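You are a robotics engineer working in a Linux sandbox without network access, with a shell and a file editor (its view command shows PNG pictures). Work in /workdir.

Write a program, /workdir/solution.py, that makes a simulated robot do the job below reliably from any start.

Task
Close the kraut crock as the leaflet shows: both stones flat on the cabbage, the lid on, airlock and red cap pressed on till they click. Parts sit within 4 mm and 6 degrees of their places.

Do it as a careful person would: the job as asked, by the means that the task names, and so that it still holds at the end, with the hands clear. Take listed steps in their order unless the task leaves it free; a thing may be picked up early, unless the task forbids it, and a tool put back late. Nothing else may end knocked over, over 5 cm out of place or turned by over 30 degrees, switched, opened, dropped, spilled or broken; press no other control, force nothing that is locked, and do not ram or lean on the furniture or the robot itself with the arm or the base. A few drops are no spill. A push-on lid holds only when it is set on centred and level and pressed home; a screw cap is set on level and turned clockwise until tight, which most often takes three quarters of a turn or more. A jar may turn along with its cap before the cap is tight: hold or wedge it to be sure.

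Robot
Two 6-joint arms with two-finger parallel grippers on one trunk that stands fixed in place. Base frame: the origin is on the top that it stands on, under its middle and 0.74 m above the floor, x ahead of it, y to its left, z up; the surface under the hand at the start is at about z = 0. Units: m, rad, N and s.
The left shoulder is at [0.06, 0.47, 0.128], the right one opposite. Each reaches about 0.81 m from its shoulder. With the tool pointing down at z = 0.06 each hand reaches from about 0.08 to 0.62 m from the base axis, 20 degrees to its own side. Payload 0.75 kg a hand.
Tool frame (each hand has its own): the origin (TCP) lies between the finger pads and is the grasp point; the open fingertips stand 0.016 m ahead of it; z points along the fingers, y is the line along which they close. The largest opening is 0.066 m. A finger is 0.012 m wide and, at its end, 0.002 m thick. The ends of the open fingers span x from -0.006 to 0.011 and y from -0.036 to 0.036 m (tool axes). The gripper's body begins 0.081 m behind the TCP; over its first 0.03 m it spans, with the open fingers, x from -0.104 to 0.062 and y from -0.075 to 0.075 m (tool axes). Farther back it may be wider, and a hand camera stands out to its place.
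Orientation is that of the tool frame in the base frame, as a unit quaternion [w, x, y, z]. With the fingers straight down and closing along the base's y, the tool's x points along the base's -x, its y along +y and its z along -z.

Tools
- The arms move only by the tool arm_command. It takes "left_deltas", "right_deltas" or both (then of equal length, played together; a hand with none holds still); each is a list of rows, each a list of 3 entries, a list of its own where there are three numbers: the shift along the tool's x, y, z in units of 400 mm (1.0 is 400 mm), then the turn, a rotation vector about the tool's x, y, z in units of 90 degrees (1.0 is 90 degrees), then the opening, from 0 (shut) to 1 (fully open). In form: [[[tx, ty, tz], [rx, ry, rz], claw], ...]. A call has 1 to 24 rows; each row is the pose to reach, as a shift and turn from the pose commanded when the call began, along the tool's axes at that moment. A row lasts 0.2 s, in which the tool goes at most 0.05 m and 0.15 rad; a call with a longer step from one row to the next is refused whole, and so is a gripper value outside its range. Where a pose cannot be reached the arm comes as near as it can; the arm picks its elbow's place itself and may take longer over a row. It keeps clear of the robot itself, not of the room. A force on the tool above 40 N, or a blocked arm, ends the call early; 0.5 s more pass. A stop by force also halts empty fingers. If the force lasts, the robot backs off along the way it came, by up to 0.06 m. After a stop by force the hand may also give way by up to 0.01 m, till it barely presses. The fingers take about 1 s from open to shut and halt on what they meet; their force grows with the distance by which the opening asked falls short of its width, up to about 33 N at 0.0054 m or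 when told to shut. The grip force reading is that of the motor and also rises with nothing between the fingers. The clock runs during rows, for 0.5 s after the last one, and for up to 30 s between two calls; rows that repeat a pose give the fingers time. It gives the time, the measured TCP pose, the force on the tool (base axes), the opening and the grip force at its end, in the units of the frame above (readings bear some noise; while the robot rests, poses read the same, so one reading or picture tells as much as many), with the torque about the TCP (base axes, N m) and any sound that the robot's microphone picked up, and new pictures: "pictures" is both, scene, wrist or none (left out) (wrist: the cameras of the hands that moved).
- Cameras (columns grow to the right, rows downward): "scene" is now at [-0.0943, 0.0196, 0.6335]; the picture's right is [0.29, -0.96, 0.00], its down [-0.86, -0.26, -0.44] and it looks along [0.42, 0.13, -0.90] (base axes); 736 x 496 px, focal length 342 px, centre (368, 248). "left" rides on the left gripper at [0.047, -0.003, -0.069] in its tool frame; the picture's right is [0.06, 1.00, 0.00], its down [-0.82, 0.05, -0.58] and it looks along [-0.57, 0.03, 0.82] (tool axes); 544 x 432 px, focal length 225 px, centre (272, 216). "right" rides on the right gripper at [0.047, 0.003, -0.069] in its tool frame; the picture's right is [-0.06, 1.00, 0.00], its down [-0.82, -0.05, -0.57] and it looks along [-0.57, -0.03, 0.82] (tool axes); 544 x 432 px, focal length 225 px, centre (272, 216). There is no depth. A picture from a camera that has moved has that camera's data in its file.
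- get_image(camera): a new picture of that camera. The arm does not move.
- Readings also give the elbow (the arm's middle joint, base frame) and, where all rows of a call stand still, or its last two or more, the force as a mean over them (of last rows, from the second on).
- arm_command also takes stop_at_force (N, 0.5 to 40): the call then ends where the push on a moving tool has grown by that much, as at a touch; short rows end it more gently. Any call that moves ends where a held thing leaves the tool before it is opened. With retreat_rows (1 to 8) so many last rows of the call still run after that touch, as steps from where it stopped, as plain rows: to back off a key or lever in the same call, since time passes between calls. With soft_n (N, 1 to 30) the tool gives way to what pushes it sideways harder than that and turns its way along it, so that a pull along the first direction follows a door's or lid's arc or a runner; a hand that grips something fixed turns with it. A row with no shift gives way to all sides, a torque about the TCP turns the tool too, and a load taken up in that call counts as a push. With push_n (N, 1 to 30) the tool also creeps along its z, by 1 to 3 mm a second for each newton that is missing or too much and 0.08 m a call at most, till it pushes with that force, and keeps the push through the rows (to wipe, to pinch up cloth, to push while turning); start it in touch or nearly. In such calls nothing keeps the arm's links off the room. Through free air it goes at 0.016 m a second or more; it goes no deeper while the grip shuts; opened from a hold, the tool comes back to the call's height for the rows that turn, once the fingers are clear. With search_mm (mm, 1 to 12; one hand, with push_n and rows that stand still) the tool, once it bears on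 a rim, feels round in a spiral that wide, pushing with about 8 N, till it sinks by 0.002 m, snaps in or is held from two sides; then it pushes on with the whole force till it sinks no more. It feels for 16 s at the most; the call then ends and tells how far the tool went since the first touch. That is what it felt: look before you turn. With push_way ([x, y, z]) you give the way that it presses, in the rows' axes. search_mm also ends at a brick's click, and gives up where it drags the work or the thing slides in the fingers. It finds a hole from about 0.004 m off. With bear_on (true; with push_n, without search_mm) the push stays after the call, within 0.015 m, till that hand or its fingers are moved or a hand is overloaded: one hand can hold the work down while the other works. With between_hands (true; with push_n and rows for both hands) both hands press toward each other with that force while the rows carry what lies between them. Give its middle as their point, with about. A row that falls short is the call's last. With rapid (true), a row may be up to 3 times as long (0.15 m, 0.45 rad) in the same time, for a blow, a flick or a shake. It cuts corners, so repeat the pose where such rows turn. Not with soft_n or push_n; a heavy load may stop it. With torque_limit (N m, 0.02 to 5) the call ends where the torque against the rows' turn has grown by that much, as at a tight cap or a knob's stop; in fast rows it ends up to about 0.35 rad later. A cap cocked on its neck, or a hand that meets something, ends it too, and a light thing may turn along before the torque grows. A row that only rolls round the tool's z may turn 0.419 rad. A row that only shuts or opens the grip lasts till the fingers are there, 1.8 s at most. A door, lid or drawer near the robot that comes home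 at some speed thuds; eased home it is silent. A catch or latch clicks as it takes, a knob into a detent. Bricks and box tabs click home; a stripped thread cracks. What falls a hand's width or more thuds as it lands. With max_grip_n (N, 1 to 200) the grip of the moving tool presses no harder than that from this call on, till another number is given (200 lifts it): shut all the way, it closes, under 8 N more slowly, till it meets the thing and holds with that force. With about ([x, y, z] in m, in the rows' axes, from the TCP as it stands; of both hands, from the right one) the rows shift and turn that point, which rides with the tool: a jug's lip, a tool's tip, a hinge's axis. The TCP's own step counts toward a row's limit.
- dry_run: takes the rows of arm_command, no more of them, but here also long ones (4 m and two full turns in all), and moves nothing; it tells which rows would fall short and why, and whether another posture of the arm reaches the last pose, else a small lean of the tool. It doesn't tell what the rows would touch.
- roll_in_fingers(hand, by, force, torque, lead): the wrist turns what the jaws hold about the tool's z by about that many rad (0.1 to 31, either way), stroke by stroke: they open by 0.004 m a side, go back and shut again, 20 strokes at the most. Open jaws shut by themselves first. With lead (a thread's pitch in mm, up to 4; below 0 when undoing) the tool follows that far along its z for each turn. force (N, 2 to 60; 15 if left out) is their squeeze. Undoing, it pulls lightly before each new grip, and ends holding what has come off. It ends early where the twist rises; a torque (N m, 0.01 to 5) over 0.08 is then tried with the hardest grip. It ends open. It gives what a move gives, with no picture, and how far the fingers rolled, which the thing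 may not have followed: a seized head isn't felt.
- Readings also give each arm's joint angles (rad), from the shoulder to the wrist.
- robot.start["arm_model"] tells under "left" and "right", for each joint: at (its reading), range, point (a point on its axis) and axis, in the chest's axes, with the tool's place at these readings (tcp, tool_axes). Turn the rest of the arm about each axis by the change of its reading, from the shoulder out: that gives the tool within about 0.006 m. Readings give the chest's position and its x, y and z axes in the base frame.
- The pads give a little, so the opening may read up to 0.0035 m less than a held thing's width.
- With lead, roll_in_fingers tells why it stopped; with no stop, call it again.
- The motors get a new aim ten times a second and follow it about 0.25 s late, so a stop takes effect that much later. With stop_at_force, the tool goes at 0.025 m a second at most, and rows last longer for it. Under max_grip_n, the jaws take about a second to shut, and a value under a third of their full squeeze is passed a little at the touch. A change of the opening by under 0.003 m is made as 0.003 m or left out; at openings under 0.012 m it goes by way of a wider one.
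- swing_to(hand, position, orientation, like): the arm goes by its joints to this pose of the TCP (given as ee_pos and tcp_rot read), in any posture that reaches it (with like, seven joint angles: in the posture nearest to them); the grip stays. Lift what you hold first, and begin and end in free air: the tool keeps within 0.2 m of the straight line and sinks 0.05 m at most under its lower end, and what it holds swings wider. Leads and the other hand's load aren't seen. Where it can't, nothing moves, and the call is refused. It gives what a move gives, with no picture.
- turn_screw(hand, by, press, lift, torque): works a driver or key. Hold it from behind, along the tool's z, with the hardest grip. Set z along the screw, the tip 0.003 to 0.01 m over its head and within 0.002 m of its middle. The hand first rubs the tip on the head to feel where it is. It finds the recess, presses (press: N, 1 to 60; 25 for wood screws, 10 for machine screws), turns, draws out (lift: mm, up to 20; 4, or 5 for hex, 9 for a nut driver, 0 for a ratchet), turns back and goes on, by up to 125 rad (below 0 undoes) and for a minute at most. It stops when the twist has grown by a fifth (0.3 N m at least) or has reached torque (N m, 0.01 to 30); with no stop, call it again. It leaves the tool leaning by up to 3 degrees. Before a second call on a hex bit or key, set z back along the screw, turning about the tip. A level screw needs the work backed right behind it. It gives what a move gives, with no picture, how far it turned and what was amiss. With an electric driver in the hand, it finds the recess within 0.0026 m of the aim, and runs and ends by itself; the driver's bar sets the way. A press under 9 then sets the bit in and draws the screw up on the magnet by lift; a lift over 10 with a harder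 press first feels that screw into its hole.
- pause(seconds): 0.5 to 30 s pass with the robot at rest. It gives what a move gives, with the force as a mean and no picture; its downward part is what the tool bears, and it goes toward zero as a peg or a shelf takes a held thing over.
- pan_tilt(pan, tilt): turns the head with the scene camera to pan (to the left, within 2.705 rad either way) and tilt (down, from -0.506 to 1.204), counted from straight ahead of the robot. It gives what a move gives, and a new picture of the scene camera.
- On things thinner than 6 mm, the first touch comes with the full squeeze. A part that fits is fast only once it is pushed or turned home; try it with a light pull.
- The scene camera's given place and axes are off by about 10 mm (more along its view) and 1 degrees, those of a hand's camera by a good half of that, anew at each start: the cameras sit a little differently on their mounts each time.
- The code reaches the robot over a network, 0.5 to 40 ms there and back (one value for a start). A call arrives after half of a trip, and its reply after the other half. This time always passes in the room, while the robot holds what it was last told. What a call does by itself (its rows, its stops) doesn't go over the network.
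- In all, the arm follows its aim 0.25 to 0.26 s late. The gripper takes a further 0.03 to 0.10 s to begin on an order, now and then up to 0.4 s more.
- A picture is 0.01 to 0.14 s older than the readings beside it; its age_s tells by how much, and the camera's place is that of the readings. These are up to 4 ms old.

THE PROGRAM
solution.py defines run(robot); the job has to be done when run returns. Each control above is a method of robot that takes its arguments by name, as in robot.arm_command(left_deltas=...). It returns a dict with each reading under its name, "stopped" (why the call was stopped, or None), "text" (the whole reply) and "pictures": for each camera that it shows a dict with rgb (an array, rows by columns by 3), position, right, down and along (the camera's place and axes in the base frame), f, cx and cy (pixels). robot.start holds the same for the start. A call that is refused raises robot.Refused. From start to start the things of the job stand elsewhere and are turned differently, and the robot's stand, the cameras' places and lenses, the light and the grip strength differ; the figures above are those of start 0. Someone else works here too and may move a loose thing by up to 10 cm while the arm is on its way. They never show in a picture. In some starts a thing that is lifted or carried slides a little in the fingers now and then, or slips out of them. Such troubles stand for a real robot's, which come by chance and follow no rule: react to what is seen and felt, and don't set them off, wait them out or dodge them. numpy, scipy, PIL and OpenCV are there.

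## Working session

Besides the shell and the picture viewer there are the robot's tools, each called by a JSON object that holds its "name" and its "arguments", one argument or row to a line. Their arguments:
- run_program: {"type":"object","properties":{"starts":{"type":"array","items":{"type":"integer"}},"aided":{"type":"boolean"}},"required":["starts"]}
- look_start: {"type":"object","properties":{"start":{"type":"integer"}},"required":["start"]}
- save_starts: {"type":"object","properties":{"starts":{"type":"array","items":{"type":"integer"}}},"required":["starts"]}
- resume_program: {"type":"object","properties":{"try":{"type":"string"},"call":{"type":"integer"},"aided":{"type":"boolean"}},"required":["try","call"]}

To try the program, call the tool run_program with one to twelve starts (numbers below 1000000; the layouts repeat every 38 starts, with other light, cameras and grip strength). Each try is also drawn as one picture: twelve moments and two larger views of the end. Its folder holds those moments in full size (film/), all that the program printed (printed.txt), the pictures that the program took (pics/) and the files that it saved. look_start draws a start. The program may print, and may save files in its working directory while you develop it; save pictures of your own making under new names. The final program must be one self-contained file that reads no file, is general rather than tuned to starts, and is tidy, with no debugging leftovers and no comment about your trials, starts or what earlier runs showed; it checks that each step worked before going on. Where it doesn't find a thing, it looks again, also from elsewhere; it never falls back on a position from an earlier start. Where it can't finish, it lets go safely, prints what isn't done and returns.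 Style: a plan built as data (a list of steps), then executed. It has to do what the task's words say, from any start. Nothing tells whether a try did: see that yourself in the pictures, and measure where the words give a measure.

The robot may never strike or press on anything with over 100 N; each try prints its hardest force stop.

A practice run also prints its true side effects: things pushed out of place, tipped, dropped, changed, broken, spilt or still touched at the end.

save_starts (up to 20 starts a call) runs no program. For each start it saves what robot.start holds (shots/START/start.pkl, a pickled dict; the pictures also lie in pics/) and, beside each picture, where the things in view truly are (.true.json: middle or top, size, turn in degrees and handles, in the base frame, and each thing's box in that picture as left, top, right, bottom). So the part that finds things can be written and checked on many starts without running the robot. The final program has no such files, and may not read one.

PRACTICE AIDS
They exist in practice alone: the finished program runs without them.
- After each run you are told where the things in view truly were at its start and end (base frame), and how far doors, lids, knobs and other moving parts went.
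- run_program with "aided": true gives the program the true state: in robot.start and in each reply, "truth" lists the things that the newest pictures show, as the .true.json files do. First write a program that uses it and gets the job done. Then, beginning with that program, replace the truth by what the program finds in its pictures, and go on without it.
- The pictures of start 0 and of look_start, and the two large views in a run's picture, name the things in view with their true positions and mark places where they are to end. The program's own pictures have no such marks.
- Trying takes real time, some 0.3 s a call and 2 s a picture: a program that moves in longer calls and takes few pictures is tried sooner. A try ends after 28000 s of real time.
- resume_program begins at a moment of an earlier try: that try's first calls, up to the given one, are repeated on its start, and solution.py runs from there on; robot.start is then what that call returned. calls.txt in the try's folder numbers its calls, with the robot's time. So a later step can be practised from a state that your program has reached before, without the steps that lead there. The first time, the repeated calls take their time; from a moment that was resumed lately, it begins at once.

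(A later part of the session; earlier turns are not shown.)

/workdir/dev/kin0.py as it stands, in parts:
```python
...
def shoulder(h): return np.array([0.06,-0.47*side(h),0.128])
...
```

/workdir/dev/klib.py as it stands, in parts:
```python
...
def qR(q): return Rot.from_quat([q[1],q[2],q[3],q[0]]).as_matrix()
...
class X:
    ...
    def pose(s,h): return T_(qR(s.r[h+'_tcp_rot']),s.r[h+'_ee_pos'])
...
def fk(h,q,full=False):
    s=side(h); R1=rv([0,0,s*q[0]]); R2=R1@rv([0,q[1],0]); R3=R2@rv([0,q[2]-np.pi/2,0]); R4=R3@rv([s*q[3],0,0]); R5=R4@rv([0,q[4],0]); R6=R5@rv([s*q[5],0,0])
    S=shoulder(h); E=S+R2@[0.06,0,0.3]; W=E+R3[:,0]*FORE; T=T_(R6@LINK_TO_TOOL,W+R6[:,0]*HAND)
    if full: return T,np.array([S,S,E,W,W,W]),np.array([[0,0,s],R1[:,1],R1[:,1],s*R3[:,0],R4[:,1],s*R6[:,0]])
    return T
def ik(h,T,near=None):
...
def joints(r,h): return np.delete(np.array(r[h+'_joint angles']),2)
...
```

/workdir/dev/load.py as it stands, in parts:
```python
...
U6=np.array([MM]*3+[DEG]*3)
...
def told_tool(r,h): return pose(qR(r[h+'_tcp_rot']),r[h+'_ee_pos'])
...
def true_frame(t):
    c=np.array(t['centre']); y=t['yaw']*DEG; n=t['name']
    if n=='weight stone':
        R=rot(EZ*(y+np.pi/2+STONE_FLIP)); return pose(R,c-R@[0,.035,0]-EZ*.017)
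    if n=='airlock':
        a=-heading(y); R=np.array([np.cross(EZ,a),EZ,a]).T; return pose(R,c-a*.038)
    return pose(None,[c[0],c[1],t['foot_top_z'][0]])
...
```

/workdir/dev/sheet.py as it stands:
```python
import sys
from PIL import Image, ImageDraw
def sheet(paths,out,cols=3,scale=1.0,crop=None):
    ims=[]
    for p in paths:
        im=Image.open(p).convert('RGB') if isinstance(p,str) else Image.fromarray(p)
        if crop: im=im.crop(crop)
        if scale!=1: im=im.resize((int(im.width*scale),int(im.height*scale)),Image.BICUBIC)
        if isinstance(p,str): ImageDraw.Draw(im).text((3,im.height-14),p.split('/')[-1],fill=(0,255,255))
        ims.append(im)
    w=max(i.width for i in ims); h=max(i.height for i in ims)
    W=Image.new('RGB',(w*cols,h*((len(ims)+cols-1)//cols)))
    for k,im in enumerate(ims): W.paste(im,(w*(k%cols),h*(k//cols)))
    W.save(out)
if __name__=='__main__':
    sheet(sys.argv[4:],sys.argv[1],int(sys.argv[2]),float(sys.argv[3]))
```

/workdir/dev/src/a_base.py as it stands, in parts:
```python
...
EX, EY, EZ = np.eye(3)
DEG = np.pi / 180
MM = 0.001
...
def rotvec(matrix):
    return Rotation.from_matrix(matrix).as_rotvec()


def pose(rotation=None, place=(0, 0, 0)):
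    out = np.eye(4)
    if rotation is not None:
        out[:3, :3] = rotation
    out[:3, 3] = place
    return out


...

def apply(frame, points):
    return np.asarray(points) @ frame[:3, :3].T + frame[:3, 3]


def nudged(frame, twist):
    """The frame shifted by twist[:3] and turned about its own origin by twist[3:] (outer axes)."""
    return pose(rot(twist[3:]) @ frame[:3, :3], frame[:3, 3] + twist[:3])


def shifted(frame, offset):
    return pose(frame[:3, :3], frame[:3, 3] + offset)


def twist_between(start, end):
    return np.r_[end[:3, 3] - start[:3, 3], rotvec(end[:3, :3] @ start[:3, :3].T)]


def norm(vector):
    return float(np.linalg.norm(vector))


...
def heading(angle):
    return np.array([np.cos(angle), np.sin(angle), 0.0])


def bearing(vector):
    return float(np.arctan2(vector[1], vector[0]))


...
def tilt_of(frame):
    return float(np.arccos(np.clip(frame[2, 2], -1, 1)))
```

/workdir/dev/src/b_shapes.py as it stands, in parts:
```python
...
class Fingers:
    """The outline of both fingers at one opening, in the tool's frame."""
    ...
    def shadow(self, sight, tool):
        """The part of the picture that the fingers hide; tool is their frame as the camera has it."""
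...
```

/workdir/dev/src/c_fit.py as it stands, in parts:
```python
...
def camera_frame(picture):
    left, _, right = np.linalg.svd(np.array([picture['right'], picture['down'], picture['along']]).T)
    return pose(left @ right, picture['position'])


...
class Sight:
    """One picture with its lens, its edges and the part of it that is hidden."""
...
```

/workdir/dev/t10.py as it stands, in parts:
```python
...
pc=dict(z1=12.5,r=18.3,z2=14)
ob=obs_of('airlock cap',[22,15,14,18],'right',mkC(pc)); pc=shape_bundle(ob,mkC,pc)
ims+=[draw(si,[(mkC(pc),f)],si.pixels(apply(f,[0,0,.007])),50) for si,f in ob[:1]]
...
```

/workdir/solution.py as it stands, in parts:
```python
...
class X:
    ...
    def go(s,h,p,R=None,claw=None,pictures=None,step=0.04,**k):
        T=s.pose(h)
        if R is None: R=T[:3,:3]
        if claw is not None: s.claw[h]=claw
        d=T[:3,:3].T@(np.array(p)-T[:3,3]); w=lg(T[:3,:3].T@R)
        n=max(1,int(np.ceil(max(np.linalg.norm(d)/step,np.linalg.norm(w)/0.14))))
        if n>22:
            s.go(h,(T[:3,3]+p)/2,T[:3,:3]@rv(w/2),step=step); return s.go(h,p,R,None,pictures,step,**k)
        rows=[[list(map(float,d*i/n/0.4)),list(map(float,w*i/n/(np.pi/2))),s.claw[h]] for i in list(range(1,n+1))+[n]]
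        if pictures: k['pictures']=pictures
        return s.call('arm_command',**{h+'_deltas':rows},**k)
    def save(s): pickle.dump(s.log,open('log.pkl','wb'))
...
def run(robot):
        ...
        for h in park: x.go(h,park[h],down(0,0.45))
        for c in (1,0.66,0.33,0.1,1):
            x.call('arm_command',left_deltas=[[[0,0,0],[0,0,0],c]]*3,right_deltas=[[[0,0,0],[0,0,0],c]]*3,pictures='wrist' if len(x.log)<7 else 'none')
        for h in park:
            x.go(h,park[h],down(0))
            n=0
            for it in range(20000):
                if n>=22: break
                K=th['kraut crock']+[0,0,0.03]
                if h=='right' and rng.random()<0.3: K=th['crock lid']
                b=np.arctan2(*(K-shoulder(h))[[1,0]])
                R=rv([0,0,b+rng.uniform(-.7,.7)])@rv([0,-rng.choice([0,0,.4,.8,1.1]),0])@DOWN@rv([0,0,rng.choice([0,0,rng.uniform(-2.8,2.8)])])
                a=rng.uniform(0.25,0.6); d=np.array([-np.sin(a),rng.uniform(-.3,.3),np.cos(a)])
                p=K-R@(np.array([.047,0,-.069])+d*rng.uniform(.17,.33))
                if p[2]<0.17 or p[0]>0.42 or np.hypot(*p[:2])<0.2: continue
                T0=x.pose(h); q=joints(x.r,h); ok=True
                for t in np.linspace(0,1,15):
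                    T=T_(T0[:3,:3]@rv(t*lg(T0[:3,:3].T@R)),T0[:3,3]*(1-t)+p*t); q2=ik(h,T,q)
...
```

View /tmp/s.png

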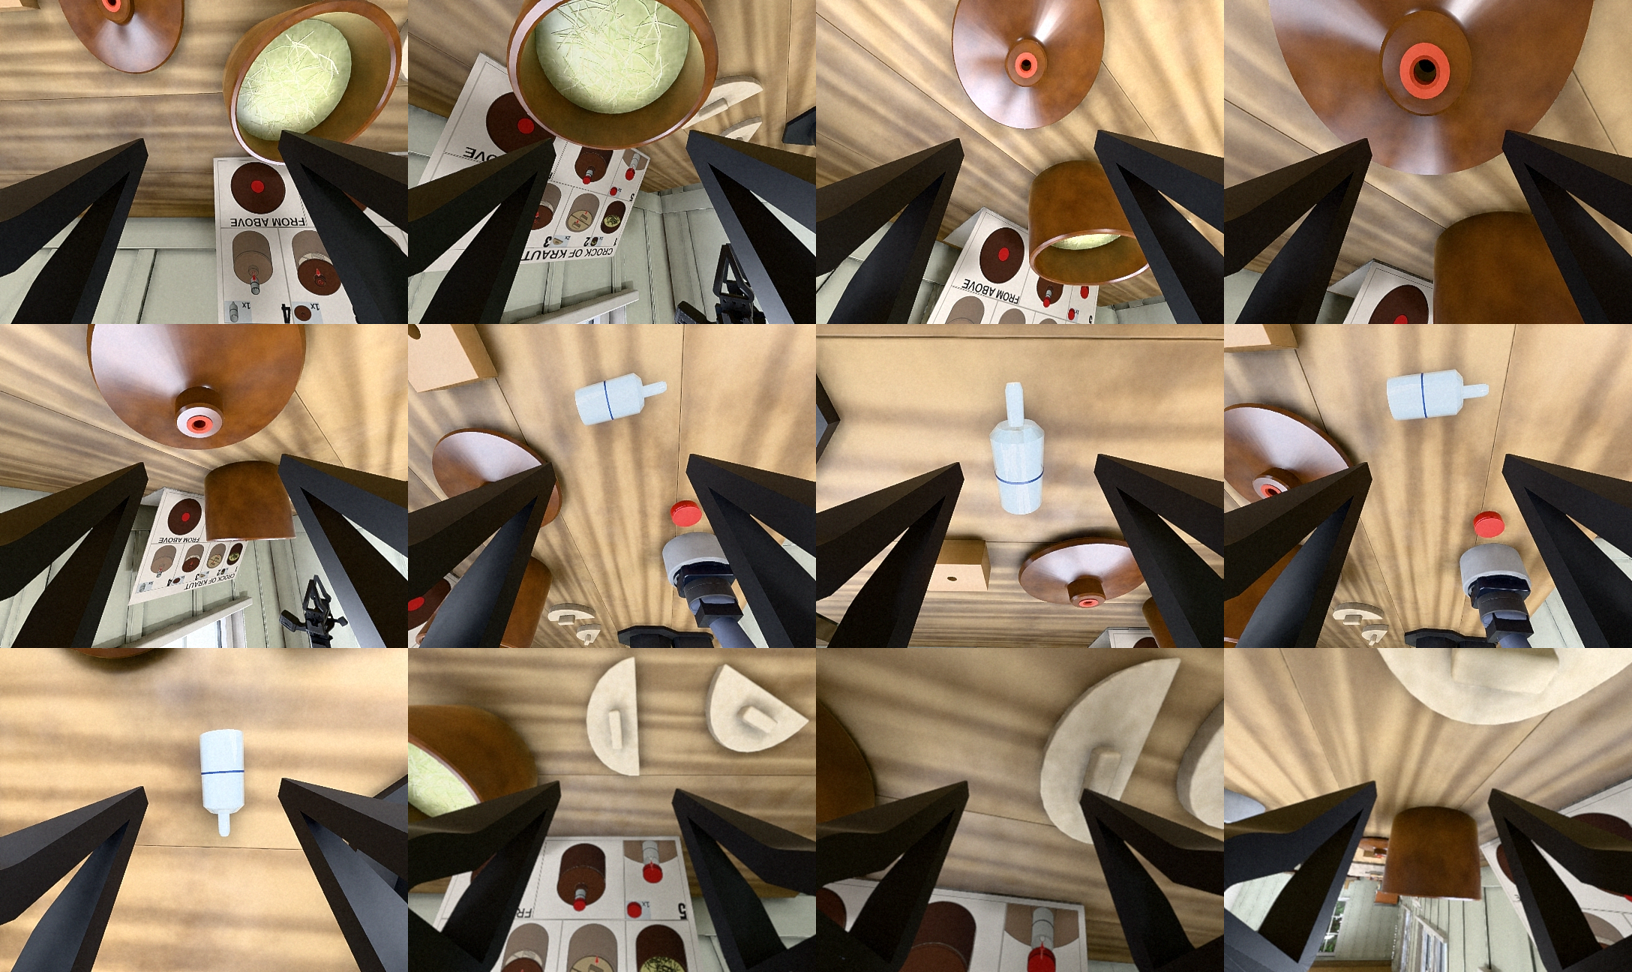

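```bash
cd /workdir/dev; cat > /tmp/v.py <<'E'
import sys; sys.path.insert(0,'/workdir/dev')
from load import *
import klib
for run in ('006_start5','006_start7'):
    L=pickle.load(open(f'../runs/{run}/log.pkl','rb'))
    i0=[i for i,(n,k,r) in enumerate(L) if n=='get_image'][0]
    k=L[i0-1][1]; C=pose(qR(k['orientation']),k['position']); h='right'; E=[];Tq=[];Q=[]
    for n,k,r in L[i0+1:]:
        if n=='swing_to': C=pose(qR(k['orientation']),k['position'])
        else:
            row=k['right_deltas'][-1]; C=C@pose(rot(np.array(row[1])*np.pi/2),np.array(row[0])*.4)
        q=klib.joints(r,h); T=told_tool(r,h); q2=klib.ik(h,T,q); qc=klib.ik(h,C,q)
        T,pts,ax=klib.fk(h,q,True); J=np.r_[np.cross(ax,T[:3,3]-pts).T,ax.T]
        E.append(qc-q); Tq.append(J.T@np.r_[r[h+'_wrist_force'],r[h+'_moment']]); Q.append(q2-q)
    E=np.array(E);Tq=np.array(Tq)
    print('ik-read',np.mean(Q,0)*1000,np.std(Q,0)*1000)
    for j in range(6):
        p=np.polyfit(E[:,j],Tq[:,j],1); print(j,p,np.corrcoef(E[:,j],Tq[:,j])[0,1].round(2),np.percentile(E[:,j]*1000,[0,10,50,90,100]))
    print(L[-20][2]['text'])
E
python /tmp/v.py
```

```text
ik-read [ 0.11  -1.846  2.304 -0.107 -1.243  0.898] [0.886 0.687 0.799 1.061 1.071 1.089]
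0 [-10.731   0.006] -0.42 [-12.366  -7.478   1.194   7.632  11.469]
1 [2.553 0.104] 0.07 [-24.433 -20.624 -12.265  -3.095   1.131]
2 [-76.883  -0.569] -0.79 [-21.897 -18.357  -6.669   1.954   8.588]
3 [ 3.658 -0.004] 0.08 [-4.814 -2.458  0.762  3.402  6.681]
4 [29.307 -0.013] 0.22 [-8.537 -5.225 -0.372  3.446  8.076]
5 [-4.23   0.003] -0.7 [-11.628  -7.749   1.154   8.617  11.005]
time_s: 131.2
left_ee_pos: [0.3312, 0.4187, 0.2645]
left_tcp_rot: [-0.011, 0.004, 1.0, 0.001]
left_wrist_force: [3.1, -0.8, 1.3]
left_moment: [0.04, 0.06, 0.0]
left_opening: 0.0659
left_grasp_force: 0.0
left_joint angles: [0.187, -0.255, 0.0, 1.723, 0.002, 1.696, 0.178]
left_elbow: [0.0419, 0.4729, 0.433]
right_ee_pos: [0.3644, -0.4352, 0.2961]
right_tcp_rot: [-0.011, -0.058, 0.998, -0.002]
right_wrist_force: [0.2, 0.3, -2.5]
right_moment: [-0.02, -0.07, -0.04]
right_opening: 0.0655
right_grasp_force: 0.1
right_joint angles: [0.115, -0.138, 0.0, 1.499, -0.002, 1.803, -0.002]
right_elbow: [0.078, -0.4679, 0.4331]
right joints allow a turn about the tool's z of: [2.967, -2.967]
chest position: [-0.0002, 0.0, 0.1278]
chest axes: [[1.0, 0.0, 0.0], [0.0, 1.0, 0.0], [0.0, 0.0, 1.0]]
head pan, tilt: [-0.028, 1.023]
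ik-read [ 0.046 -1.56   2.161 -0.458 -0.989  1.016] [0.927 0.835 0.908 0.968 0.92  1.078]
0 [-10.748  -0.007] -0.38 [-9.344 -7.658 -1.606  6.217 12.122]
1 [0.361 0.114] 0.01 [-25.23  -21.608 -14.006  -2.946  -0.023]
2 [-89.261  -0.641] -0.89 [-19.    -16.315  -8.757   2.123   5.846]
3 [-5.336  0.003] -0.1 [-7.761 -4.499 -0.338  1.533  4.448]
4 [15.702 -0.048] 0.13 [-9.831 -4.758 -0.486  3.046  7.341]
5 [-6.792  0.007] -0.81 [-9.074 -6.101  0.593  7.867 11.7  ]
time_s: 139.6
left_ee_pos: [0.3312, 0.4181, 0.2645]
left_tcp_rot: [-0.01, 0.006, 1.0, 0.003]
left_wrist_force: [1.9, -0.9, 0.8]
left_moment: [0.03, 0.04, -0.03]
left_opening: 0.066
left_grasp_force: 0.0
left_joint angles: [0.19, -0.255, 0.0, 1.723, -0.002, 1.696, 0.176]
left_elbow: [0.0421, 0.4731, 0.433]
right_ee_pos: [0.33, -0.4043, 0.2949]
right_tcp_rot: [-0.047, 0.007, 0.998, -0.034]
right_wrist_force: [3.5, 1.7, 1.5]
right_moment: [-0.02, 0.05, -0.04]
right_opening: 0.066
right_grasp_force: 0.0
right_joint angles: [0.267, -0.178, 0.0, 1.55, -0.04, 1.88, 0.271]
right_elbow: [0.0649, -0.4688, 0.4341]
right joints allow a turn about the tool's z of: [2.793, -3.316]
chest position: [-0.0001, -0.0001, 0.128]
chest axes: [[1.0, 0.0, 0.0], [0.0, 1.0, 0.0], [0.0, 0.0, 1.0]]
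head pan, tilt: [-0.222, 1.112]
```

```bash
cd /workdir/dev; cat > /tmp/v.py <<'E'
import sys; sys.path.insert(0,'/workdir/dev')
from load import *
for s in (0,1,2,17,31):
    r=pickle.load(open(f'../shots/{s}/start.pkl','rb'))
    print(r['chest position'],r['chest axes'])
    if s==0: print(r['arm_model']['right']); print(r.keys())
    print([j['point'] for j in r['arm_model']['right']['joints'][:2]] if 'joints' in r['arm_model']['right'] else None)
E
python /tmp/v.py; cat ../runs/006_start7/printed.txt | head -30
```

```text
[-0.0001, 0.0001, 0.128] [[1.0, -0.0004, 0.0], [0.0004, 1.0, 0.0], [0.0, 0.0, 1.0]]
{'at': [0.95487, 0.58242, 0.0, 0.65101, 0.0014, 1.93243, 0.9444], 'range': [[-3.05433, 3.05433], [-1.81514, 1.22173], [0.0, 0.0], [0.03491, 3.10669], [-3.05433, 3.05433], [-1.8326, 2.19911], [-3.05433, 3.05433]], 'point': [[0.06, -0.47, -0.048], [0.06, -0.47, 0.0], [0.06, -0.47, 0.0], [0.1841, -0.2947, 0.2178], [0.2931, -0.1406, 0.284], [0.3476, -0.0636, 0.3171], [0.346, -0.0656, 0.2124]], 'axis': [[0.0, 0.0, 1.0], [-0.8163, 0.5776, 0.0], [0.0, 0.0, 0.0], [-0.8163, 0.5776, 0.0], [0.5451, 0.7703, 0.3309], [-0.8165, 0.5773, 0.0013], [-0.0151, -0.0191, -0.9997]], 'slides': [False, False, False, False, False, False, False], 'tcp': [0.3446, -0.0674, 0.1174], 'tool_axes': [[-0.9998, -0.0101, 0.0145], [-0.0104, 0.9998, -0.019], [-0.0143, -0.0191, -0.9997]]}
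dict_keys(['stopped', 'text', 'time_s', 'left_ee_pos', 'left_tcp_rot', 'left_wrist_force', 'left_moment', 'left_opening', 'left_grasp_force', 'left_joint angles', 'left_elbow', 'right_ee_pos', 'right_tcp_rot', 'right_wrist_force', 'right_moment', 'right_opening', 'right_grasp_force', 'right_joint angles', 'right_elbow', 'chest position', 'chest axes', 'head pan, tilt', 'pictures', 'arm_model'])
None
[-0.0001, -0.0, 0.128] [[1.0, 0.0, 0.0], [0.0, 1.0, 0.0], [0.0, 0.0, 1.0]]
None
[-0.0001, 0.0, 0.1281] [[1.0, 0.0004, 0.0], [-0.0004, 1.0, 0.0], [0.0, 0.0, 1.0]]
None
[-0.0, -0.0001, 0.128] [[1.0, 0.0, 0.0], [0.0, 1.0, 0.0], [0.0, 0.0, 1.0]]
None
[-0.0002, -0.0003, 0.1282] [[1.0, 0.0, 0.0], [0.0, 1.0, 0.0], [0.0, 0.0, 1.0]]
None
```

```bash
cd /workdir/dev; python - <<'E'
import re
p='src/a_base.py'; s=open(p).read()
old=s[s.index("def pose("):s.index("def apply(")]
new='''def spin(axis, angles):
    """Rotations about x, y or z (axis 0, 1 or 2), one for each angle."""
    first, second = (axis + 1) % 3, (axis + 2) % 3
    out = np.zeros(np.shape(angles) + (3, 3))
    out[..., axis, axis] = 1
    out[..., first, first] = out[..., second, second] = np.cos(angles)
    out[..., second, first], out[..., first, second] = np.sin(angles), -np.sin(angles)
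    return out


def pose(rotation=None, place=(0, 0, 0)):
    """A 4 x 4 frame, or a stack of them."""
    rotation = np.eye(3) if rotation is None else rotation
    out = np.zeros(np.broadcast_shapes(np.shape(rotation)[:-2], np.shape(place)[:-1]) + (4, 4))
    out[..., :3, :3], out[..., :3, 3], out[..., 3, 3] = rotation, place, 1
    return out


def inv(frame):
    return np.linalg.inv(frame)


'''
s=s.replace(old,new)
s=s.replace('''    return np.asarray(points) @ frame[:3, :3].T + frame[:3, 3]
''','''    return np.asarray(points) @ frame[:3, :3].T + frame[:3, 3]
''')
s=s.replace('''    return pose(frame[:3, :3], frame[:3, 3] + offset)
''','''    return pose(frame[..., :3, :3], frame[..., :3, 3] + offset)


def backed(frame, distance):
    """The frame drawn back along its own z."""
    return frame @ pose(None, -EZ * distance)
''')
open(p,'w').write(s)
E
cat > src/d_arm.py <<'E'

# ---------------------------------------------------------------- kinematics of an arm

UPPER_LINK, FORE_LINK, HAND_LINK = np.array([0.06, 0, 0.3]), 0.3, 0.1997
LINK_TO_TOOL = pose(spin(1, np.pi / 2), EX * HAND_LINK)
JOINT_AXES = (2, 1, 1, 0, 1, 0)


class Arm:
    """Joint angles to frames and back; both take stacks."""

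    def __init__(self, shoulder):
        self.shoulder = np.array(shoulder)
        self.side = np.sign(shoulder[1])
        self.senses = np.array([-self.side, 1, 1, -self.side, 1, -self.side])

    def links(self, joints):
        """The frame of each link in that of the link before it."""
        angles = joints * self.senses - [0, 0, np.pi / 2, 0, 0, 0]
        places = (self.shoulder, 0 * EX, UPPER_LINK, FORE_LINK * EX, 0 * EX, 0 * EX)
        return [pose(spin(axis, angles[..., k]), places[k]) for k, axis in enumerate(JOINT_AXES)]

    def frames(self, joints):
        """The frames of the six links and of the tool."""
        return list(itertools.accumulate(self.links(joints) + [LINK_TO_TOOL], np.matmul))

    def tool(self, joints):
        return self.frames(joints)[-1]

    def jacobian(self, joints):
        *links, tool = self.frames(joints)
        axes = np.array([link[:3, axis] for link, axis in zip(links, JOINT_AXES)]) * self.senses[:, None]
        return np.vstack([np.cross(axes, [tool[:3, 3] - link[:3, 3] for link in links]).T, axes.T])

    def solve(self, tool):
        """Joint angles with the wrist bent the usual way; NaN where the tool is out of reach."""
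        x, y, z = np.moveaxis(tool[..., :3, 3] - HAND_LINK * tool[..., :3, 2] - self.shoulder, -1, 0)
        upper, crank = norm(UPPER_LINK), np.arctan2(UPPER_LINK[0], UPPER_LINK[2])
        cosine = (x * x + y * y + z * z - upper ** 2 - FORE_LINK ** 2) / (2 * upper * FORE_LINK)
        bend = np.arccos(np.clip(cosine, -1, 1))
        lean = np.arctan2(np.hypot(x, y), z) - np.arctan2(FORE_LINK * np.sin(bend), upper + FORE_LINK * np.cos(bend))
        forearm = spin(2, np.arctan2(y, x)) @ spin(1, lean + bend - np.pi / 2)
        wrist = np.swapaxes(forearm, -1, -2) @ tool[..., :3, :3] @ LINK_TO_TOOL[:3, :3].T
        angles = [np.arctan2(y, x), lean - crank, bend + crank, np.arctan2(wrist[..., 1, 0], -wrist[..., 2, 0]),
                  np.arccos(np.clip(wrist[..., 0, 0], -1, 1)), np.arctan2(wrist[..., 0, 1], wrist[..., 0, 2])]
        return np.where(abs(cosine)[..., None] < 1, np.stack(angles, -1) * self.senses, np.nan)

    def correction(self, joints, twist, damping):
        """The small change of the joint angles that gives the tool this twist."""
        weights = np.array([1, 1, 1, 0.1, 0.1, 0.1])
        jacobian = self.jacobian(joints) * weights[:, None]
        return np.linalg.solve(jacobian.T @ jacobian + damping ** 2 * np.eye(6), jacobian.T @ (twist * weights))

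E
cat > src/e_belief.py <<'E'

# ---------------------------------------------------------------- what is known of where things are

def both_ways(rotation):
    return np.kron(np.eye(2), rotation)


def sigmas(shift, turn):
    """Standard deviations of a twist, from millimetres and degrees (one number or three for each)."""
    return np.r_[np.broadcast_to(shift, 3) * MM, np.broadcast_to(turn, 3) * DEG]


class Belief:
    """A Kalman filter over a tree of frames: links, cameras and parts. The root, None, is the table.

    Each frame lies in its parent at told @ fix. told comes from readings, fix is learnt from pictures.
    """

    def __init__(self):
        self.parent, self.told, self.fix, self.slot = {}, {}, {}, {}
        self.covariance = np.zeros((0, 0))

    def put(self, name, parent, told, spread=np.zeros(6)):
        """Enter a frame anew, with the standard deviations spread in its own axes."""
        if name not in self.slot:
            self.slot[name] = slice(len(self.covariance), len(self.covariance) + 6)
            self.covariance = np.pad(self.covariance, (0, 6))
        self.parent[name], self.told[name], self.fix[name] = parent, told, np.eye(4)
        self.fade(name, 0, spread)

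    def line(self, name):
        return [] if name is None else self.line(self.parent[name]) + [name]

    def where(self, name, viewer=None):
        frame = np.eye(4) if viewer is None else inv(self.where(viewer))
        for link in self.line(name):
            frame = frame @ self.told[link] @ self.fix[link]
        return frame

    def _jacobian(self, name, viewer):
        """How the twist of name against viewer, in the viewer's axes, depends on the errors of all frames."""
        origin, jacobian = self.where(name)[:3, 3], np.zeros((6, len(self.covariance)))
        for sign, end in ((1, name), (-1, viewer)):
            frame = np.eye(4)
            for link in self.line(end):
                frame = frame @ self.told[link] @ self.fix[link]
                block = both_ways(frame[:3, :3])
                block[:3, 3:] = np.cross(frame[:3, :3].T, origin - frame[:3, 3]).T
                jacobian[:, self.slot[link]] += sign * block
        return both_ways(self.where(viewer)[:3, :3].T) @ jacobian

    def spread(self, name, viewer=None):
        jacobian = self._jacobian(name, viewer)
        return jacobian @ self.covariance @ jacobian.T

    def loosen(self, name, spread):
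        """Allow for a move of name in its parent, with these standard deviations in the table's axes."""
        turn = both_ways(self.where(name)[:3, :3].T) * spread
        self.covariance[self.slot[name], self.slot[name]] += turn @ turn.T

    def fade(self, name, keep, spread):
        """Keep only a share of what was learnt about a frame whose error wanders within spread."""
        slot = self.slot[name]
        self.fix[name] = nudged(np.eye(4), keep * twist_between(np.eye(4), self.fix[name]))
        self.covariance[slot] *= keep
        self.covariance[:, slot] *= keep
        self.covariance[slot, slot] += (1 - keep ** 2) * np.diag(spread ** 2)

    def attach(self, name, parent):
        """From now on name moves with parent."""
        local, change = self.where(name, parent), np.eye(len(self.covariance))
        change[self.slot[name]] = both_ways(local[:3, :3].T) @ self._jacobian(name, parent)
        self.covariance = change @ self.covariance @ change.T
        self.parent[name], self.told[name], self.fix[name] = parent, local, np.eye(4)

    def surprise(self, name, viewer, match):
        """The squared distance, in standard deviations, of a match from what was expected."""
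        twist = twist_between(self.where(name, viewer), match.frame)
        spread = self.spread(name, viewer) + FIT_NOISE
        return twist @ np.linalg.solve(np.eye(6) + match.information @ spread, match.information @ twist)

    def learn(self, name, viewer, match):
        soften = inv(np.eye(6) + match.information @ FIT_NOISE)
        information, pull, total = soften @ match.information, soften @ match.pull, 0 * self.covariance[0]
        for _ in range(2):
            jacobian = self._jacobian(name, viewer)
            shared = self.covariance @ jacobian.T
            gain = shared @ inv(np.eye(6) + information @ jacobian @ shared)
            miss = twist_between(self.where(name, viewer), match.frame) + jacobian @ total
            step = gain @ (information @ miss + pull) - total
            total += step
            for link, slot in self.slot.items():
                self.fix[link] = self.fix[link] @ nudged(np.eye(4), step[slot])
        self.covariance -= gain @ information @ shared.T
        self.covariance = (self.covariance + self.covariance.T) / 2


FIT_NOISE = np.diag(sigmas(0.2, 0.15) ** 2)

E
sed -i '1s/^/import itertools\n\n/' src/a_base.py; head -8 src/a_base.py
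cat > /tmp/v.py <<'E'
import sys; sys.path.insert(0,'/workdir/dev')
from load import *
E=[]
for s in range(38):
    r=pickle.load(open(f'../shots/{s}/start.pkl','rb'))
    for h in ('left','right'):
        a=Arm(np.add(r['arm_model'][h]['point'][1],r['chest position'])); q=np.delete(r[h+'_joint angles'],2)
        E.append(np.r_[twist_between(a.tool(q),told_tool(r,h))/U6,1000*(a.solve(told_tool(r,h))-q),a.shoulder*1000*[1,a.side,1]])
print(np.mean(E,0),np.std(E,0),sep='\n')
E
python /tmp/v.py
```

```text
import itertools

import cv2
import numpy as np
from scipy.spatial.transform import Rotation

EX, EY, EZ = np.eye(3)
DEG = np.pi / 180
[ -0.175  -0.002   0.077  -0.006  -0.04   -0.007   0.108  -1.551   1.874  -0.74   -0.518   0.623  59.971 470.    127.992]
[0.306 0.432 0.371 0.07  0.066 0.077 0.805 1.829 3.081 0.959 2.081 1.04  0.134 0.11  0.116]
```

```bash
cd /workdir/dev; cat > src/f_rig.py <<'E'

# ---------------------------------------------------------------- the robot: hands and cameras

FULL_OPENING = 0.066
DEAD_BAND = np.array([6, 8, 9, 1.5, 2.5, 6]) / 1000
SAG = np.array([0, -11, -8, 0, -1, 0]) / 1000
STIFFNESS = np.array([43, 265, 227, 10.4, 37, 10.4])
JOINT_ERRORS = (1.5, 0.5, 0.5, 3, 2, 3)
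WANDER = sigmas(1.0, 0.3)


class Trouble(Exception):
    """A step did not go as planned."""


class Hand:
    """One arm with its gripper. Its joints are soft and stick, so its aim leads them by self.lead."""

    def __init__(self, rig, name, start):
        self.rig, self.belief, self.name, self.camera = rig, rig.belief, name, name + ' camera'
        self.arm = Arm(np.add(start['arm_model'][name]['point'][1], start['chest position']))
        self.joints = np.delete(start[name + '_joint angles'], 2)
        self.lead, self.opening, self.asked = SAG.copy(), FULL_OPENING, FULL_OPENING
        self.links = [f'{name} link {k}' for k in range(6)]
        for link, parent, axis, error in zip(self.links, [None] + self.links, JOINT_AXES, JOINT_ERRORS):
            shift, skew = (0.4, 0.1) if parent else (2, 0.3)
            self.belief.put(link, parent, np.eye(4), sigmas(shift, skew + np.eye(3)[axis] * error))
        self.belief.put(name, self.links[-1], LINK_TO_TOOL, WANDER)
        self.read(start)
        mount = inv(self.tool) @ camera_frame(start['pictures'][name])
        self.belief.put(self.camera, name, mount, sigmas(5, 0.45))

    @property
    def tool(self):
        return self.belief.where(self.name)

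    def read(self, reply):
        turn = Rotation.from_quat(np.roll(reply[self.name + '_tcp_rot'], -1)).as_matrix()
        joints = np.delete(reply[self.name + '_joint angles'], 2)
        miss = twist_between(self.arm.tool(joints), pose(turn, reply[self.name + '_ee_pos']))
        joints = joints + self.arm.correction(joints, miss, 0.01)
        self.belief.fade(self.name, np.exp(-norm(joints - self.joints)), WANDER)
        self.belief.told.update(zip(self.links, self.arm.links(joints)))
        self.joints, self.opening = joints, reply[self.name + '_opening']

    def joints_for(self, tool, joints):
        """The readings, near joints, at which the tool truly stands as given."""
        for _ in range(12):
            frames = [link @ self.belief.fix[name] for name, link in zip(self.links, self.arm.links(joints))]
            reached = np.linalg.multi_dot(frames + [LINK_TO_TOOL, self.belief.fix[self.name]])
            joints = joints + self.arm.correction(joints, twist_between(reached, tool), 0.02)
        return joints

    def play(self, aims, **options):
        """Send these joint angles, one set for each row, and return the reply."""
        start = inv(self.arm.tool(self.joints + self.lead))
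        rows = [[(step[:3, 3] / 0.4).tolist(), (rotvec(step[:3, :3]) * 2 / np.pi).tolist(), self.asked / FULL_OPENING]
                for step in start @ self.arm.tool(np.array(aims))]
        reply = self.rig.call('arm_command', **{self.name + '_deltas': rows}, **options)
        self.lead = SAG.copy() if reply['stopped'] else aims[-1] - self.joints
        return reply

    def _paced(self, corners, speed):
        """Joint angles along the corners, a row apart, easing in and out."""
        dense = np.vstack([np.linspace(a, b, 40) for a, b in zip(corners, corners[1:])])
        tools = self.arm.tool(dense)
        shifts = np.linalg.norm(np.diff(tools[:, :3, 3], axis=0), axis=1)
        turns = np.linalg.norm(np.diff(tools[:, :3, :3], axis=0), axis=(1, 2)) / np.sqrt(2)
        swings = abs(np.diff(dense, axis=0)).max(1)
        clock = np.r_[0, np.cumsum(np.max([shifts / (0.2 * speed), turns / 0.115, swings / 0.15], axis=0) + 1e-9)]
        count = int(np.ceil(clock[-1] + min(2, clock[-1])))
        strides = np.minimum(np.minimum(np.arange(1, count + 1), np.arange(count, 0, -1)), 3)
        times = np.cumsum(strides) / strides.sum() * clock[-1]
        return np.array([np.interp(times, clock, column) for column in dense.T]).T

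    def follow(self, corners, speed=0.15, **options):
        """Move through free air by way of these joint angles."""
        path = self._paced([self.joints, *corners], speed)
        lead, aims = self.lead, []
        for before, joints in zip([self.joints, *path], path):
            lead = np.clip(lead + (joints - before) * 30, SAG - DEAD_BAND, SAG + DEAD_BAND)
            aims.append(joints + lead)
        for part in np.array_split(aims + aims[-1:], 1 + len(aims) // 24):
            reply = self.play(part, **options)
            if reply['stopped']:
                raise Trouble(f'the {self.name} hand was stopped: {reply["stopped"]}')
        self.lead = np.clip(self.lead, SAG - DEAD_BAND, SAG + DEAD_BAND)

    def move(self, tool, speed=0.08, **options):
        """Move the tool along a short straight line."""
        start, corners = self.tool, [self.joints]
        for share in (0.25, 0.5, 0.75, 1):
            corners.append(self.joints_for(nudged(start, share * twist_between(start, tool)), corners[-1]))
        self.follow(corners[1:], speed, **options)

    def grip(self, opening, **options):
        self.asked = float(np.clip(opening, 0, FULL_OPENING))
        self.play([self.joints + self.lead] * 2, **options)


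class Rig:
    """The robot, and what is believed about it and the things around it."""

    def __init__(self, robot):
        self.robot, self.belief, self.reply = robot, Belief(), robot.start
        self.hands = [Hand(self, name, robot.start) for name in ('left', 'right')]
        self.belief.put('scene camera', None, np.eye(4), sigmas((8, 8, 14), 1))

    def call(self, control, **arguments):
        try:
            self.reply = getattr(self.robot, control)(**arguments)
        except self.robot.Refused as refusal:
            raise Trouble(f'{control} was refused: {refusal}') from refusal
        for hand in self.hands:
            hand.read(self.reply)
        return self.reply

    def picture(self, camera):
        return self.robot.get_image(camera=camera)['pictures'][camera]

    def calibrate(self, hand):
        """Learn from the outline of the fingers how the hand's camera sits."""
        sight = Sight(self.picture(hand.name), darks_only=True)
        pair = hand.name, hand.camera
        match = fit(sight, Fingers(hand.opening), self.belief.where(*pair), self.belief.spread(*pair))
        if match.quality > 0.55:
            self.belief.learn(*pair, match)
        return match.quality > 0.55

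    def hand_sight(self, hand):
        sight = Sight(self.picture(hand.name))
        sight.camera = hand.camera
        sight.hidden = Fingers(hand.opening).shadow(sight, self.belief.where(hand.name, hand.camera))
        return sight

    def scene_sight(self):
        sight = Sight(self.picture('scene'))
        sight.camera = 'scene camera'
        self.belief.told[sight.camera] = sight.told
        return sight

E
cat > dbg.py <<'E'

# ---- development only
import pickle as _pk
class Logged:
    def __init__(s, robot):
        s._r=robot; s.Refused=robot.Refused; s.start=robot.start; s.log=[]; s.truth={}; s._note('start',{},robot.start)
    def _note(s,n,k,r):
        for t in r.get('truth') or []: s.truth[t['name']]=t
        s.last=r; r=dict(r)
        r['pictures']={c:{**p,'rgb':cv2.imencode('.png',np.asarray(p['rgb']))[1]} for c,p in (r.get('pictures') or {}).items()}
        _pk.dump((n,k,r),open('log%03d.pkl'%(len(s.log)//60),'ab')); s.log.append(n)
    def __getattr__(s,n):
        def f(**k):
            r=getattr(s._r,n)(**k); s._note(n,k,r)
            odd=[l for l in r.get('text','').split('\n') if l and not l.startswith(('time_s','left_','right_','chest','head pan')) and 'joints allow' not in l]
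            if (odd and n!='get_image') or r.get('stopped'): print('   #%d'%(len(s.log)-1),n,r.get('stopped'),odd)
            return r
        return f
np.set_printoptions(linewidth=200,suppress=True,precision=1)
U6=np.array([MM]*3+[DEG]*3)
def true_frame(t):
    c=np.array(t['centre']); y=t['yaw']*DEG; n=t['name']
    if n=='weight stone':
        R=rot(EZ*y); return pose(R,c-R@[0,.035,0]-EZ*.017)
    if n=='airlock' and t['tilt']>45:
        a=-heading(y); R=np.array([np.cross(EZ,a),EZ,a]).T; return pose(R,c-a*.038)
    return pose(rot(EZ*y) if n in('drilled block','kraut crock leaflet') else None,[c[0],c[1],t['foot_top_z'][0]])
E
cat > build.sh <<'E'
#!/bin/bash
# usage: build.sh [extra dev files...]
cd /workdir/dev; cat src/*.py "$@" > ../solution.py; python -m py_compile ../solution.py
E
chmod +x build.sh
cat >> load.py <<'E'
def readlog(run):
    L=[]
    for f in sorted(glob.glob(f'/workdir/runs/{run}/log[0-9]*.pkl')):
        f=open(f,'rb')
        while True:
            try: L.append(pickle.load(f))
            except EOFError: break
    for n,k,r in L:
        for p in r['pictures'].values(): p['rgb']=cv2.imdecode(p['rgb'],1)
    return L
E
cat > e3.py <<'E'
SHAPES={'crock':CROCK,'lid':LID,'airlock':AIRLOCK,'cap':CAP,'stone 1':STONE,'stone 2':STONE}
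DOWN=np.diag([-1.,1,-1])
def outward(hand,p,tilt,az=0):
    return pose(rot(EZ*(bearing(p-hand.arm.shoulder)+az))@rot(-EY*tilt)@DOWN,p)
def see(rig,sight,names,loose=(3,2)):
    b=rig.belief
    for n in names:
        g=b.where(n,sight.camera); S=b.spread(n,sight.camera)*2+np.diag(sigmas(*loose)**2)
        m=fit(sight,SHAPES[n],g,S,[(SHAPES[o],b.where(o,sight.camera)) for o in SHAPES if o!=n])
        if m.count: print('    see',len(rig.robot.log)-1,sight.camera[:5],n,'q %.2f n %d sur %.1f'%(m.quality,m.count,b.surprise(n,sight.camera,m)),twist_between(g,m.frame)/U6)
        if m.quality>.5: b.learn(n,sight.camera,m)
def travel(hand,*tools):
    hand.follow([hand.joints_for(T,hand.arm.solve(T)) for T in tools])
    print('  travel miss',twist_between(tools[-1],hand.tool)/U6)
def mv(hand,T,**k):
    hand.move(T,**k); print('  move miss',twist_between(T,hand.tool)/U6,'F',np.array(hand.rig.reply[hand.name+'_wrist_force']),'open %.1f'%(hand.opening*1e3),hand.rig.reply[hand.name+'_grasp_force'])
def setup(robot):
    robot=Logged(robot); rig=Rig(robot); k=0
    for t in robot.start['truth']:
        n={'kraut crock':'crock','crock lid':'lid','airlock':'airlock','airlock cap':'cap'}.get(t['name'])
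        if t['name']=='weight stone': k+=1; n=f'stone {k}'
        if n:
            rig.belief.put(n,None,true_frame(t)); rig.belief.loosen(n,sigmas((3,3,0),(0,0,3 if n[0] in 'sa' else 0)))
    print([rig.calibrate(h) for h in rig.hands])
    return rig
def pick(rig,h,n,G,w):
    b=rig.belief
    T=b.where(n)@G; travel(h,shifted(backed(T,.08),EZ*.08),backed(T,.08))
    for d in (.03,0,0):
        see(rig,rig.hand_sight(h),[n]); mv(h,backed(b.where(n)@G,d))
    see(rig,rig.hand_sight(h),[n]); print(' before grip',twist_between(G,b.where(h.name,n))/U6)
    h.grip(0); print(' grip',h.opening,rig.reply[h.name+'_grasp_force']); b.attach(n,h.name); b.loosen(n,sigmas(1,1))
    see(rig,rig.hand_sight(h),[n]); print(' after grip',twist_between(G,b.where(h.name,n))/U6)
    mv(h,shifted(h.tool,EZ*.04)); b.loosen(n,sigmas(1,2)); b.fade(h.name,.5,WANDER)
    see(rig,rig.hand_sight(h),[n]); print(' after lift',twist_between(G,b.where(h.name,n))/U6); tell(rig,n)
TRUE={'crock':'kraut crock','lid':'crock lid','airlock':'airlock','cap':'airlock cap','stone 1':'weight stone','stone 2':'weight stone'}
CEN={'crock':(0,0,.0625),'lid':(0,0,.0195),'airlock':(0,0,.038),'cap':(0,0,.007),'stone 1':(0,.035,.017),'stone 2':(0,.035,.017)}
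def tell(rig,*names):
    for n in names:
        W=rig.belief.where(n); c=apply(W,CEN[n]); ts=[t for t in rig.robot.last.get('truth') or [] if t['name']==TRUE[n]]
        if ts:
            t=min(ts,key=lambda t:norm(t['centre']-c)); print('    TRUE',n,np.array(t['centre'])*1e3,'tilt',t['tilt'],'| belief-true',(c-t['centre'])*1e3,'tilt %.1f'%(tilt_of(W)/DEG))
def lower(rig,h,n,onto,goal,heights):
    b=rig.belief
    for z in heights:
        mv(h,shifted(b.where(onto)@goal,EZ*z*MM)@b.where(h.name,n),speed=.05); b.loosen(n,sigmas(.3,.5))
        see(rig,rig.hand_sight(h),[n,onto]); print(' at',z,twist_between(b.where(onto)@goal,b.where(n))/U6); tell(rig,n,onto)
def run(robot):
    rig=setup(robot); b=rig.belief; L,R=rig.hands
    travel(L,outward(L,np.array([.30,.16,.28]),1.0,-.5))
    see(rig,rig.hand_sight(L),['crock']); see(rig,rig.hand_sight(R),['crock','lid'])
    for az in (0,-1.1,-2.2):
        travel(R,outward(R,np.array([.30,-.13,.20]),0,az)); rig.picture('left')
    travel(R,outward(R,np.array([.33,-.47,.28]),0))
    # stone
    n='stone 2'; S=b.where(n); K=b.where('crock')
    G=pose(DOWN,[0,.030,.025])@pose(None,[-.0025,0,-.009])
    if (S@G)[:3,0]@(S[:3,3]-L.arm.shoulder)>0: G=pose(rot(EZ*np.pi)@DOWN,[0,.030,.025])@pose(None,[-.0025,0,-.009])
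    pick(rig,L,n,G,.013)
    goal=pose((outward(L,K[:3,3],0)@inv(G))[:3,:3],[0,0,.072])
    travel(L,shifted(L.tool,EZ*.13),shifted(b.where('crock')@goal@G,EZ*.085))
    lower(rig,L,n,'crock',goal,[75,62,62,40,15,3,-3])
    L.grip(.021); b.attach(n,'crock'); b.loosen(n,sigmas(1,1)); mv(L,backed(L.tool,.08)); see(rig,rig.hand_sight(L),['crock',n]); tell(rig,n,'crock'); L.grip(.066)
    travel(L,outward(L,np.array([.30,.2,.28]),1.0,-.5))
    # lid
    n='lid'; S=b.where(n); G=inv(S)@outward(R,S[:3,3]+EZ*.031,.35)@pose(None,[-.0025,0,-.009])
    pick(rig,R,n,G,.0395)
    goal=pose((outward(R,K[:3,3],.35)@inv(G))[:3,:3],[0,0,.117])
    travel(R,shifted(R.tool,EZ*.24)); rig.picture('left'); travel(R,shifted(b.where('crock')@goal@G,EZ*.05))
    lower(rig,R,n,'crock',goal,[40,20,15,5,-3])
    R.grip(.06); b.attach(n,'crock'); b.loosen(n,sigmas(1,1)); mv(R,backed(R.tool,.08)); see(rig,rig.hand_sight(R),[n]); tell(rig,n,'crock'); R.grip(.066)
    # airlock
    n='airlock'; G=pose(np.array([-EZ,EX,-EY]).T@rot(EY*.5),[0,0,.052])@pose(None,[-.002,0,-.004])
    pick(rig,R,n,G,.032)
    goal=pose(b.where('lid')[:3,:3].T@(outward(R,K[:3,3],np.pi/2-.5,-.45)@inv(G))[:3,:3],[0,0,.039-.0196])
    travel(R,shifted(R.tool,EZ*.15),shifted(b.where('lid')@goal@G,EZ*.06))
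    lower(rig,R,n,'lid',goal,[45,28,25,25,17,12])
    rig.picture('left'); rig.picture('scene')
    q0=R.joints.copy(); J=R.arm.jacobian(q0)
    for f in (2,5,8,12,16,20,25,0):
        T=b.where('lid')@goal@b.where('right',n); q=R.joints_for(shifted(T,EZ*(R.tool[2,3]-T[2,3])),R.joints)
        aim=q+SAG+J.T@[0,0,-f,0,0,0]/STIFFNESS
        r=R.play(list(np.linspace(R.joints+R.lead,aim,4)[1:])+[aim]*3)
        W=np.r_[r.get('right_mean force',r['right_wrist_force']),r['right_moment']]
        print(' push',f,'lead',(R.lead-SAG)*1e3,'W',W,'tau',np.round(J.T@W*10)); b.loosen(n,sigmas(.5,1)); b.fade('right',.8,WANDER)
        see(rig,rig.hand_sight(R),[n,'lid']); print(' at',twist_between(b.where('lid')@goal,b.where(n))/U6,'in hand',twist_between(G,b.where('right',n))/U6); tell(rig,n,'lid')
    R.grip(.06); b.attach(n,'lid'); b.loosen(n,sigmas(1,1)); mv(R,backed(R.tool,.06)); see(rig,rig.hand_sight(R),[n,'lid']); tell(rig,n,'lid')
E
./build.sh dbg.py e3.py
```

```text
(no output)
```

{"name": "run_program", "arguments": {
  "starts": [2],
  "aided": true
}}

```text
start 2: the program crashed; ended at 74 s after 57 calls; force stops 0; side effects: none; picture: runs/007_start2/film.png
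truly, at the start (base frame, m): kraut crock middle [0.28, 0.017, 0.063], turned 178.0 degrees; weight stone middle [0.374, 0.223, 0.017], turned 75.0 degrees; weight stone middle [0.19, 0.304, 0.017], turned 145.0 degrees; crock lid middle [0.238, -0.224, 0.02], turned -35.0 degrees; airlock middle [0.381, -0.47, 0.016], turned 107.0 degrees; airlock cap middle [0.164, -0.384, 0.007], turned 4.0 degrees; kraut crock leaflet middle [0.612, 0.099, 0.133], turned -80.0 degrees; drilled block middle [0.343, -0.383, 0.014], turned -86.0 degrees
truly, at the end (base frame, m): kraut crock middle [0.28, 0.017, 0.063], turned 178.0 degrees; weight stone middle [0.374, 0.223, 0.017], turned 75.0 degrees; weight stone middle [0.248, 0.001, 0.089], turned 117.0 degrees; crock lid middle [0.24, -0.223, 0.02], turned -35.0 degrees; airlock middle [0.381, -0.47, 0.016], turned 107.0 degrees; airlock cap middle [0.164, -0.384, 0.007], turned 4.0 degrees; drilled block middle [0.343, -0.383, 0.014], turned -86.0 degrees; kraut crock leaflet middle [0.612, 0.099, 0.133], turned -80.0 degrees
 42 left  crock q 0.85 n 260 sur 0.2 [ 0.3 -0.   0.1  0.1 -0.  -0. ]
    see 42 left  stone 2 q 0.82 n 93 sur 2.5 [ 0.  -0.8  1.3 -0.3 -0.3 -0.8]
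    TRUE stone 2 [248.   1.  89.] tilt 0 | belief-true [ 0.3  1.  -0.2] tilt 0.6
    TRUE crock [280.  17.  63.] tilt 0 | belief-true [ 0.2  0.3 -0.5] tilt 0.0
  travel miss [-1.9  2.   0.2 -0.1 -0.4  0.2]
  travel miss [ 0.2 -2.2  0.4  0.1  0.1 -0.6]
    see 46 right lid q 0.84 n 267 sur 7.0 [-0.9 -1.9 -3.5 -0.3 -0.4 -0.5]
  move miss [-0.7 -1.4 -1.5 -0.2  0.2 -0.3] F [0.3 0.6 1. ] open 65.9 0.0
    see 48 right lid q 0.90 n 260 sur 3.8 [-1.4 -0.7  0.2 -0.1 -0.2 -0.2]
  move miss [ 0.3 -1.4 -1.5 -0.1  0.1 -0.2] F [-0.1  1.3  2.3] open 65.9 0.2
    see 50 right lid q 0.90 n 259 sur 1.7 [-0.7 -0.4  0.3 -0.1 -0.  -0. ]
  move miss [ 0.2  0.5  0.9  0.2 -0.  -0.3] F [-0.3 -0.2 -2.3] open 65.9 0.0
    see 52 right lid q 0.90 n 256 sur 1.5 [-0.3  0.1 -0.2 -0.1 -0.1 -0.1]
 before grip [ 0.2  0.6  0.8  0.2  0.  -0.3]
 grip 0.0397 32.3
    see 54 right lid q 0.92 n 202 sur 0.4 [-0.3  0.5  0.2 -0.1 -0.1 -0.2]
 after grip [ 0.3  0.6  0.8  0.1 -0.1 -0.1]
  move miss [-2.8 -3.1 -4.3 -0.9  0.3  0.7] F [ 0.1 -0.1 -6.3] open 39.7 33.0
    see 56 right lid q 0.90 n 204 sur 0.0 [-0.   0.1  0.1 -0.2  0.  -0. ]
 after lift [ 0.3  0.6  0.8 -0.   0.  -0.1]
    TRUE lid [ 236. -228.   56.] tilt 1 | belief-true [-2.4  1.4 -0.7] tilt 0.8
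   #57 arm_command stopped in row 5 (right hand): the held thing left the tool; the commanded pose is now the measured one ['stopped in row 5 (right hand): the held thing left the tool; the commanded pose is now the measured one']
Traceback (most recent call last):
  File "solution.py", line 784, in run
    travel(R,shifted(R.tool,EZ*.24)); rig.picture('left'); travel(R,shifted(b.where('crock')@goal@G,EZ*.05))
    ~~~~~~^^^^^^^^^^^^^^^^^^^^^^^^^^
  File "solution.py", line 728, in travel
    hand.follow([hand.joints_for(T,hand.arm.solve(T)) for T in tools])
    ~~~~~~~~~~~^^^^^^^^^^^^^^^^^^^^^^^^^^^^^^^^^^^^^^^^^^^^^^^^^^^^^^^
  File "solution.py", line 633, in follow
    raise Trouble(f'the {self.name} hand was stopped: {reply["stopped"]}')
<run_path>.Trouble: the right hand was stopped: stopped in row 5 (right hand): the held thing left the tool; the commanded pose is now the measured one
```

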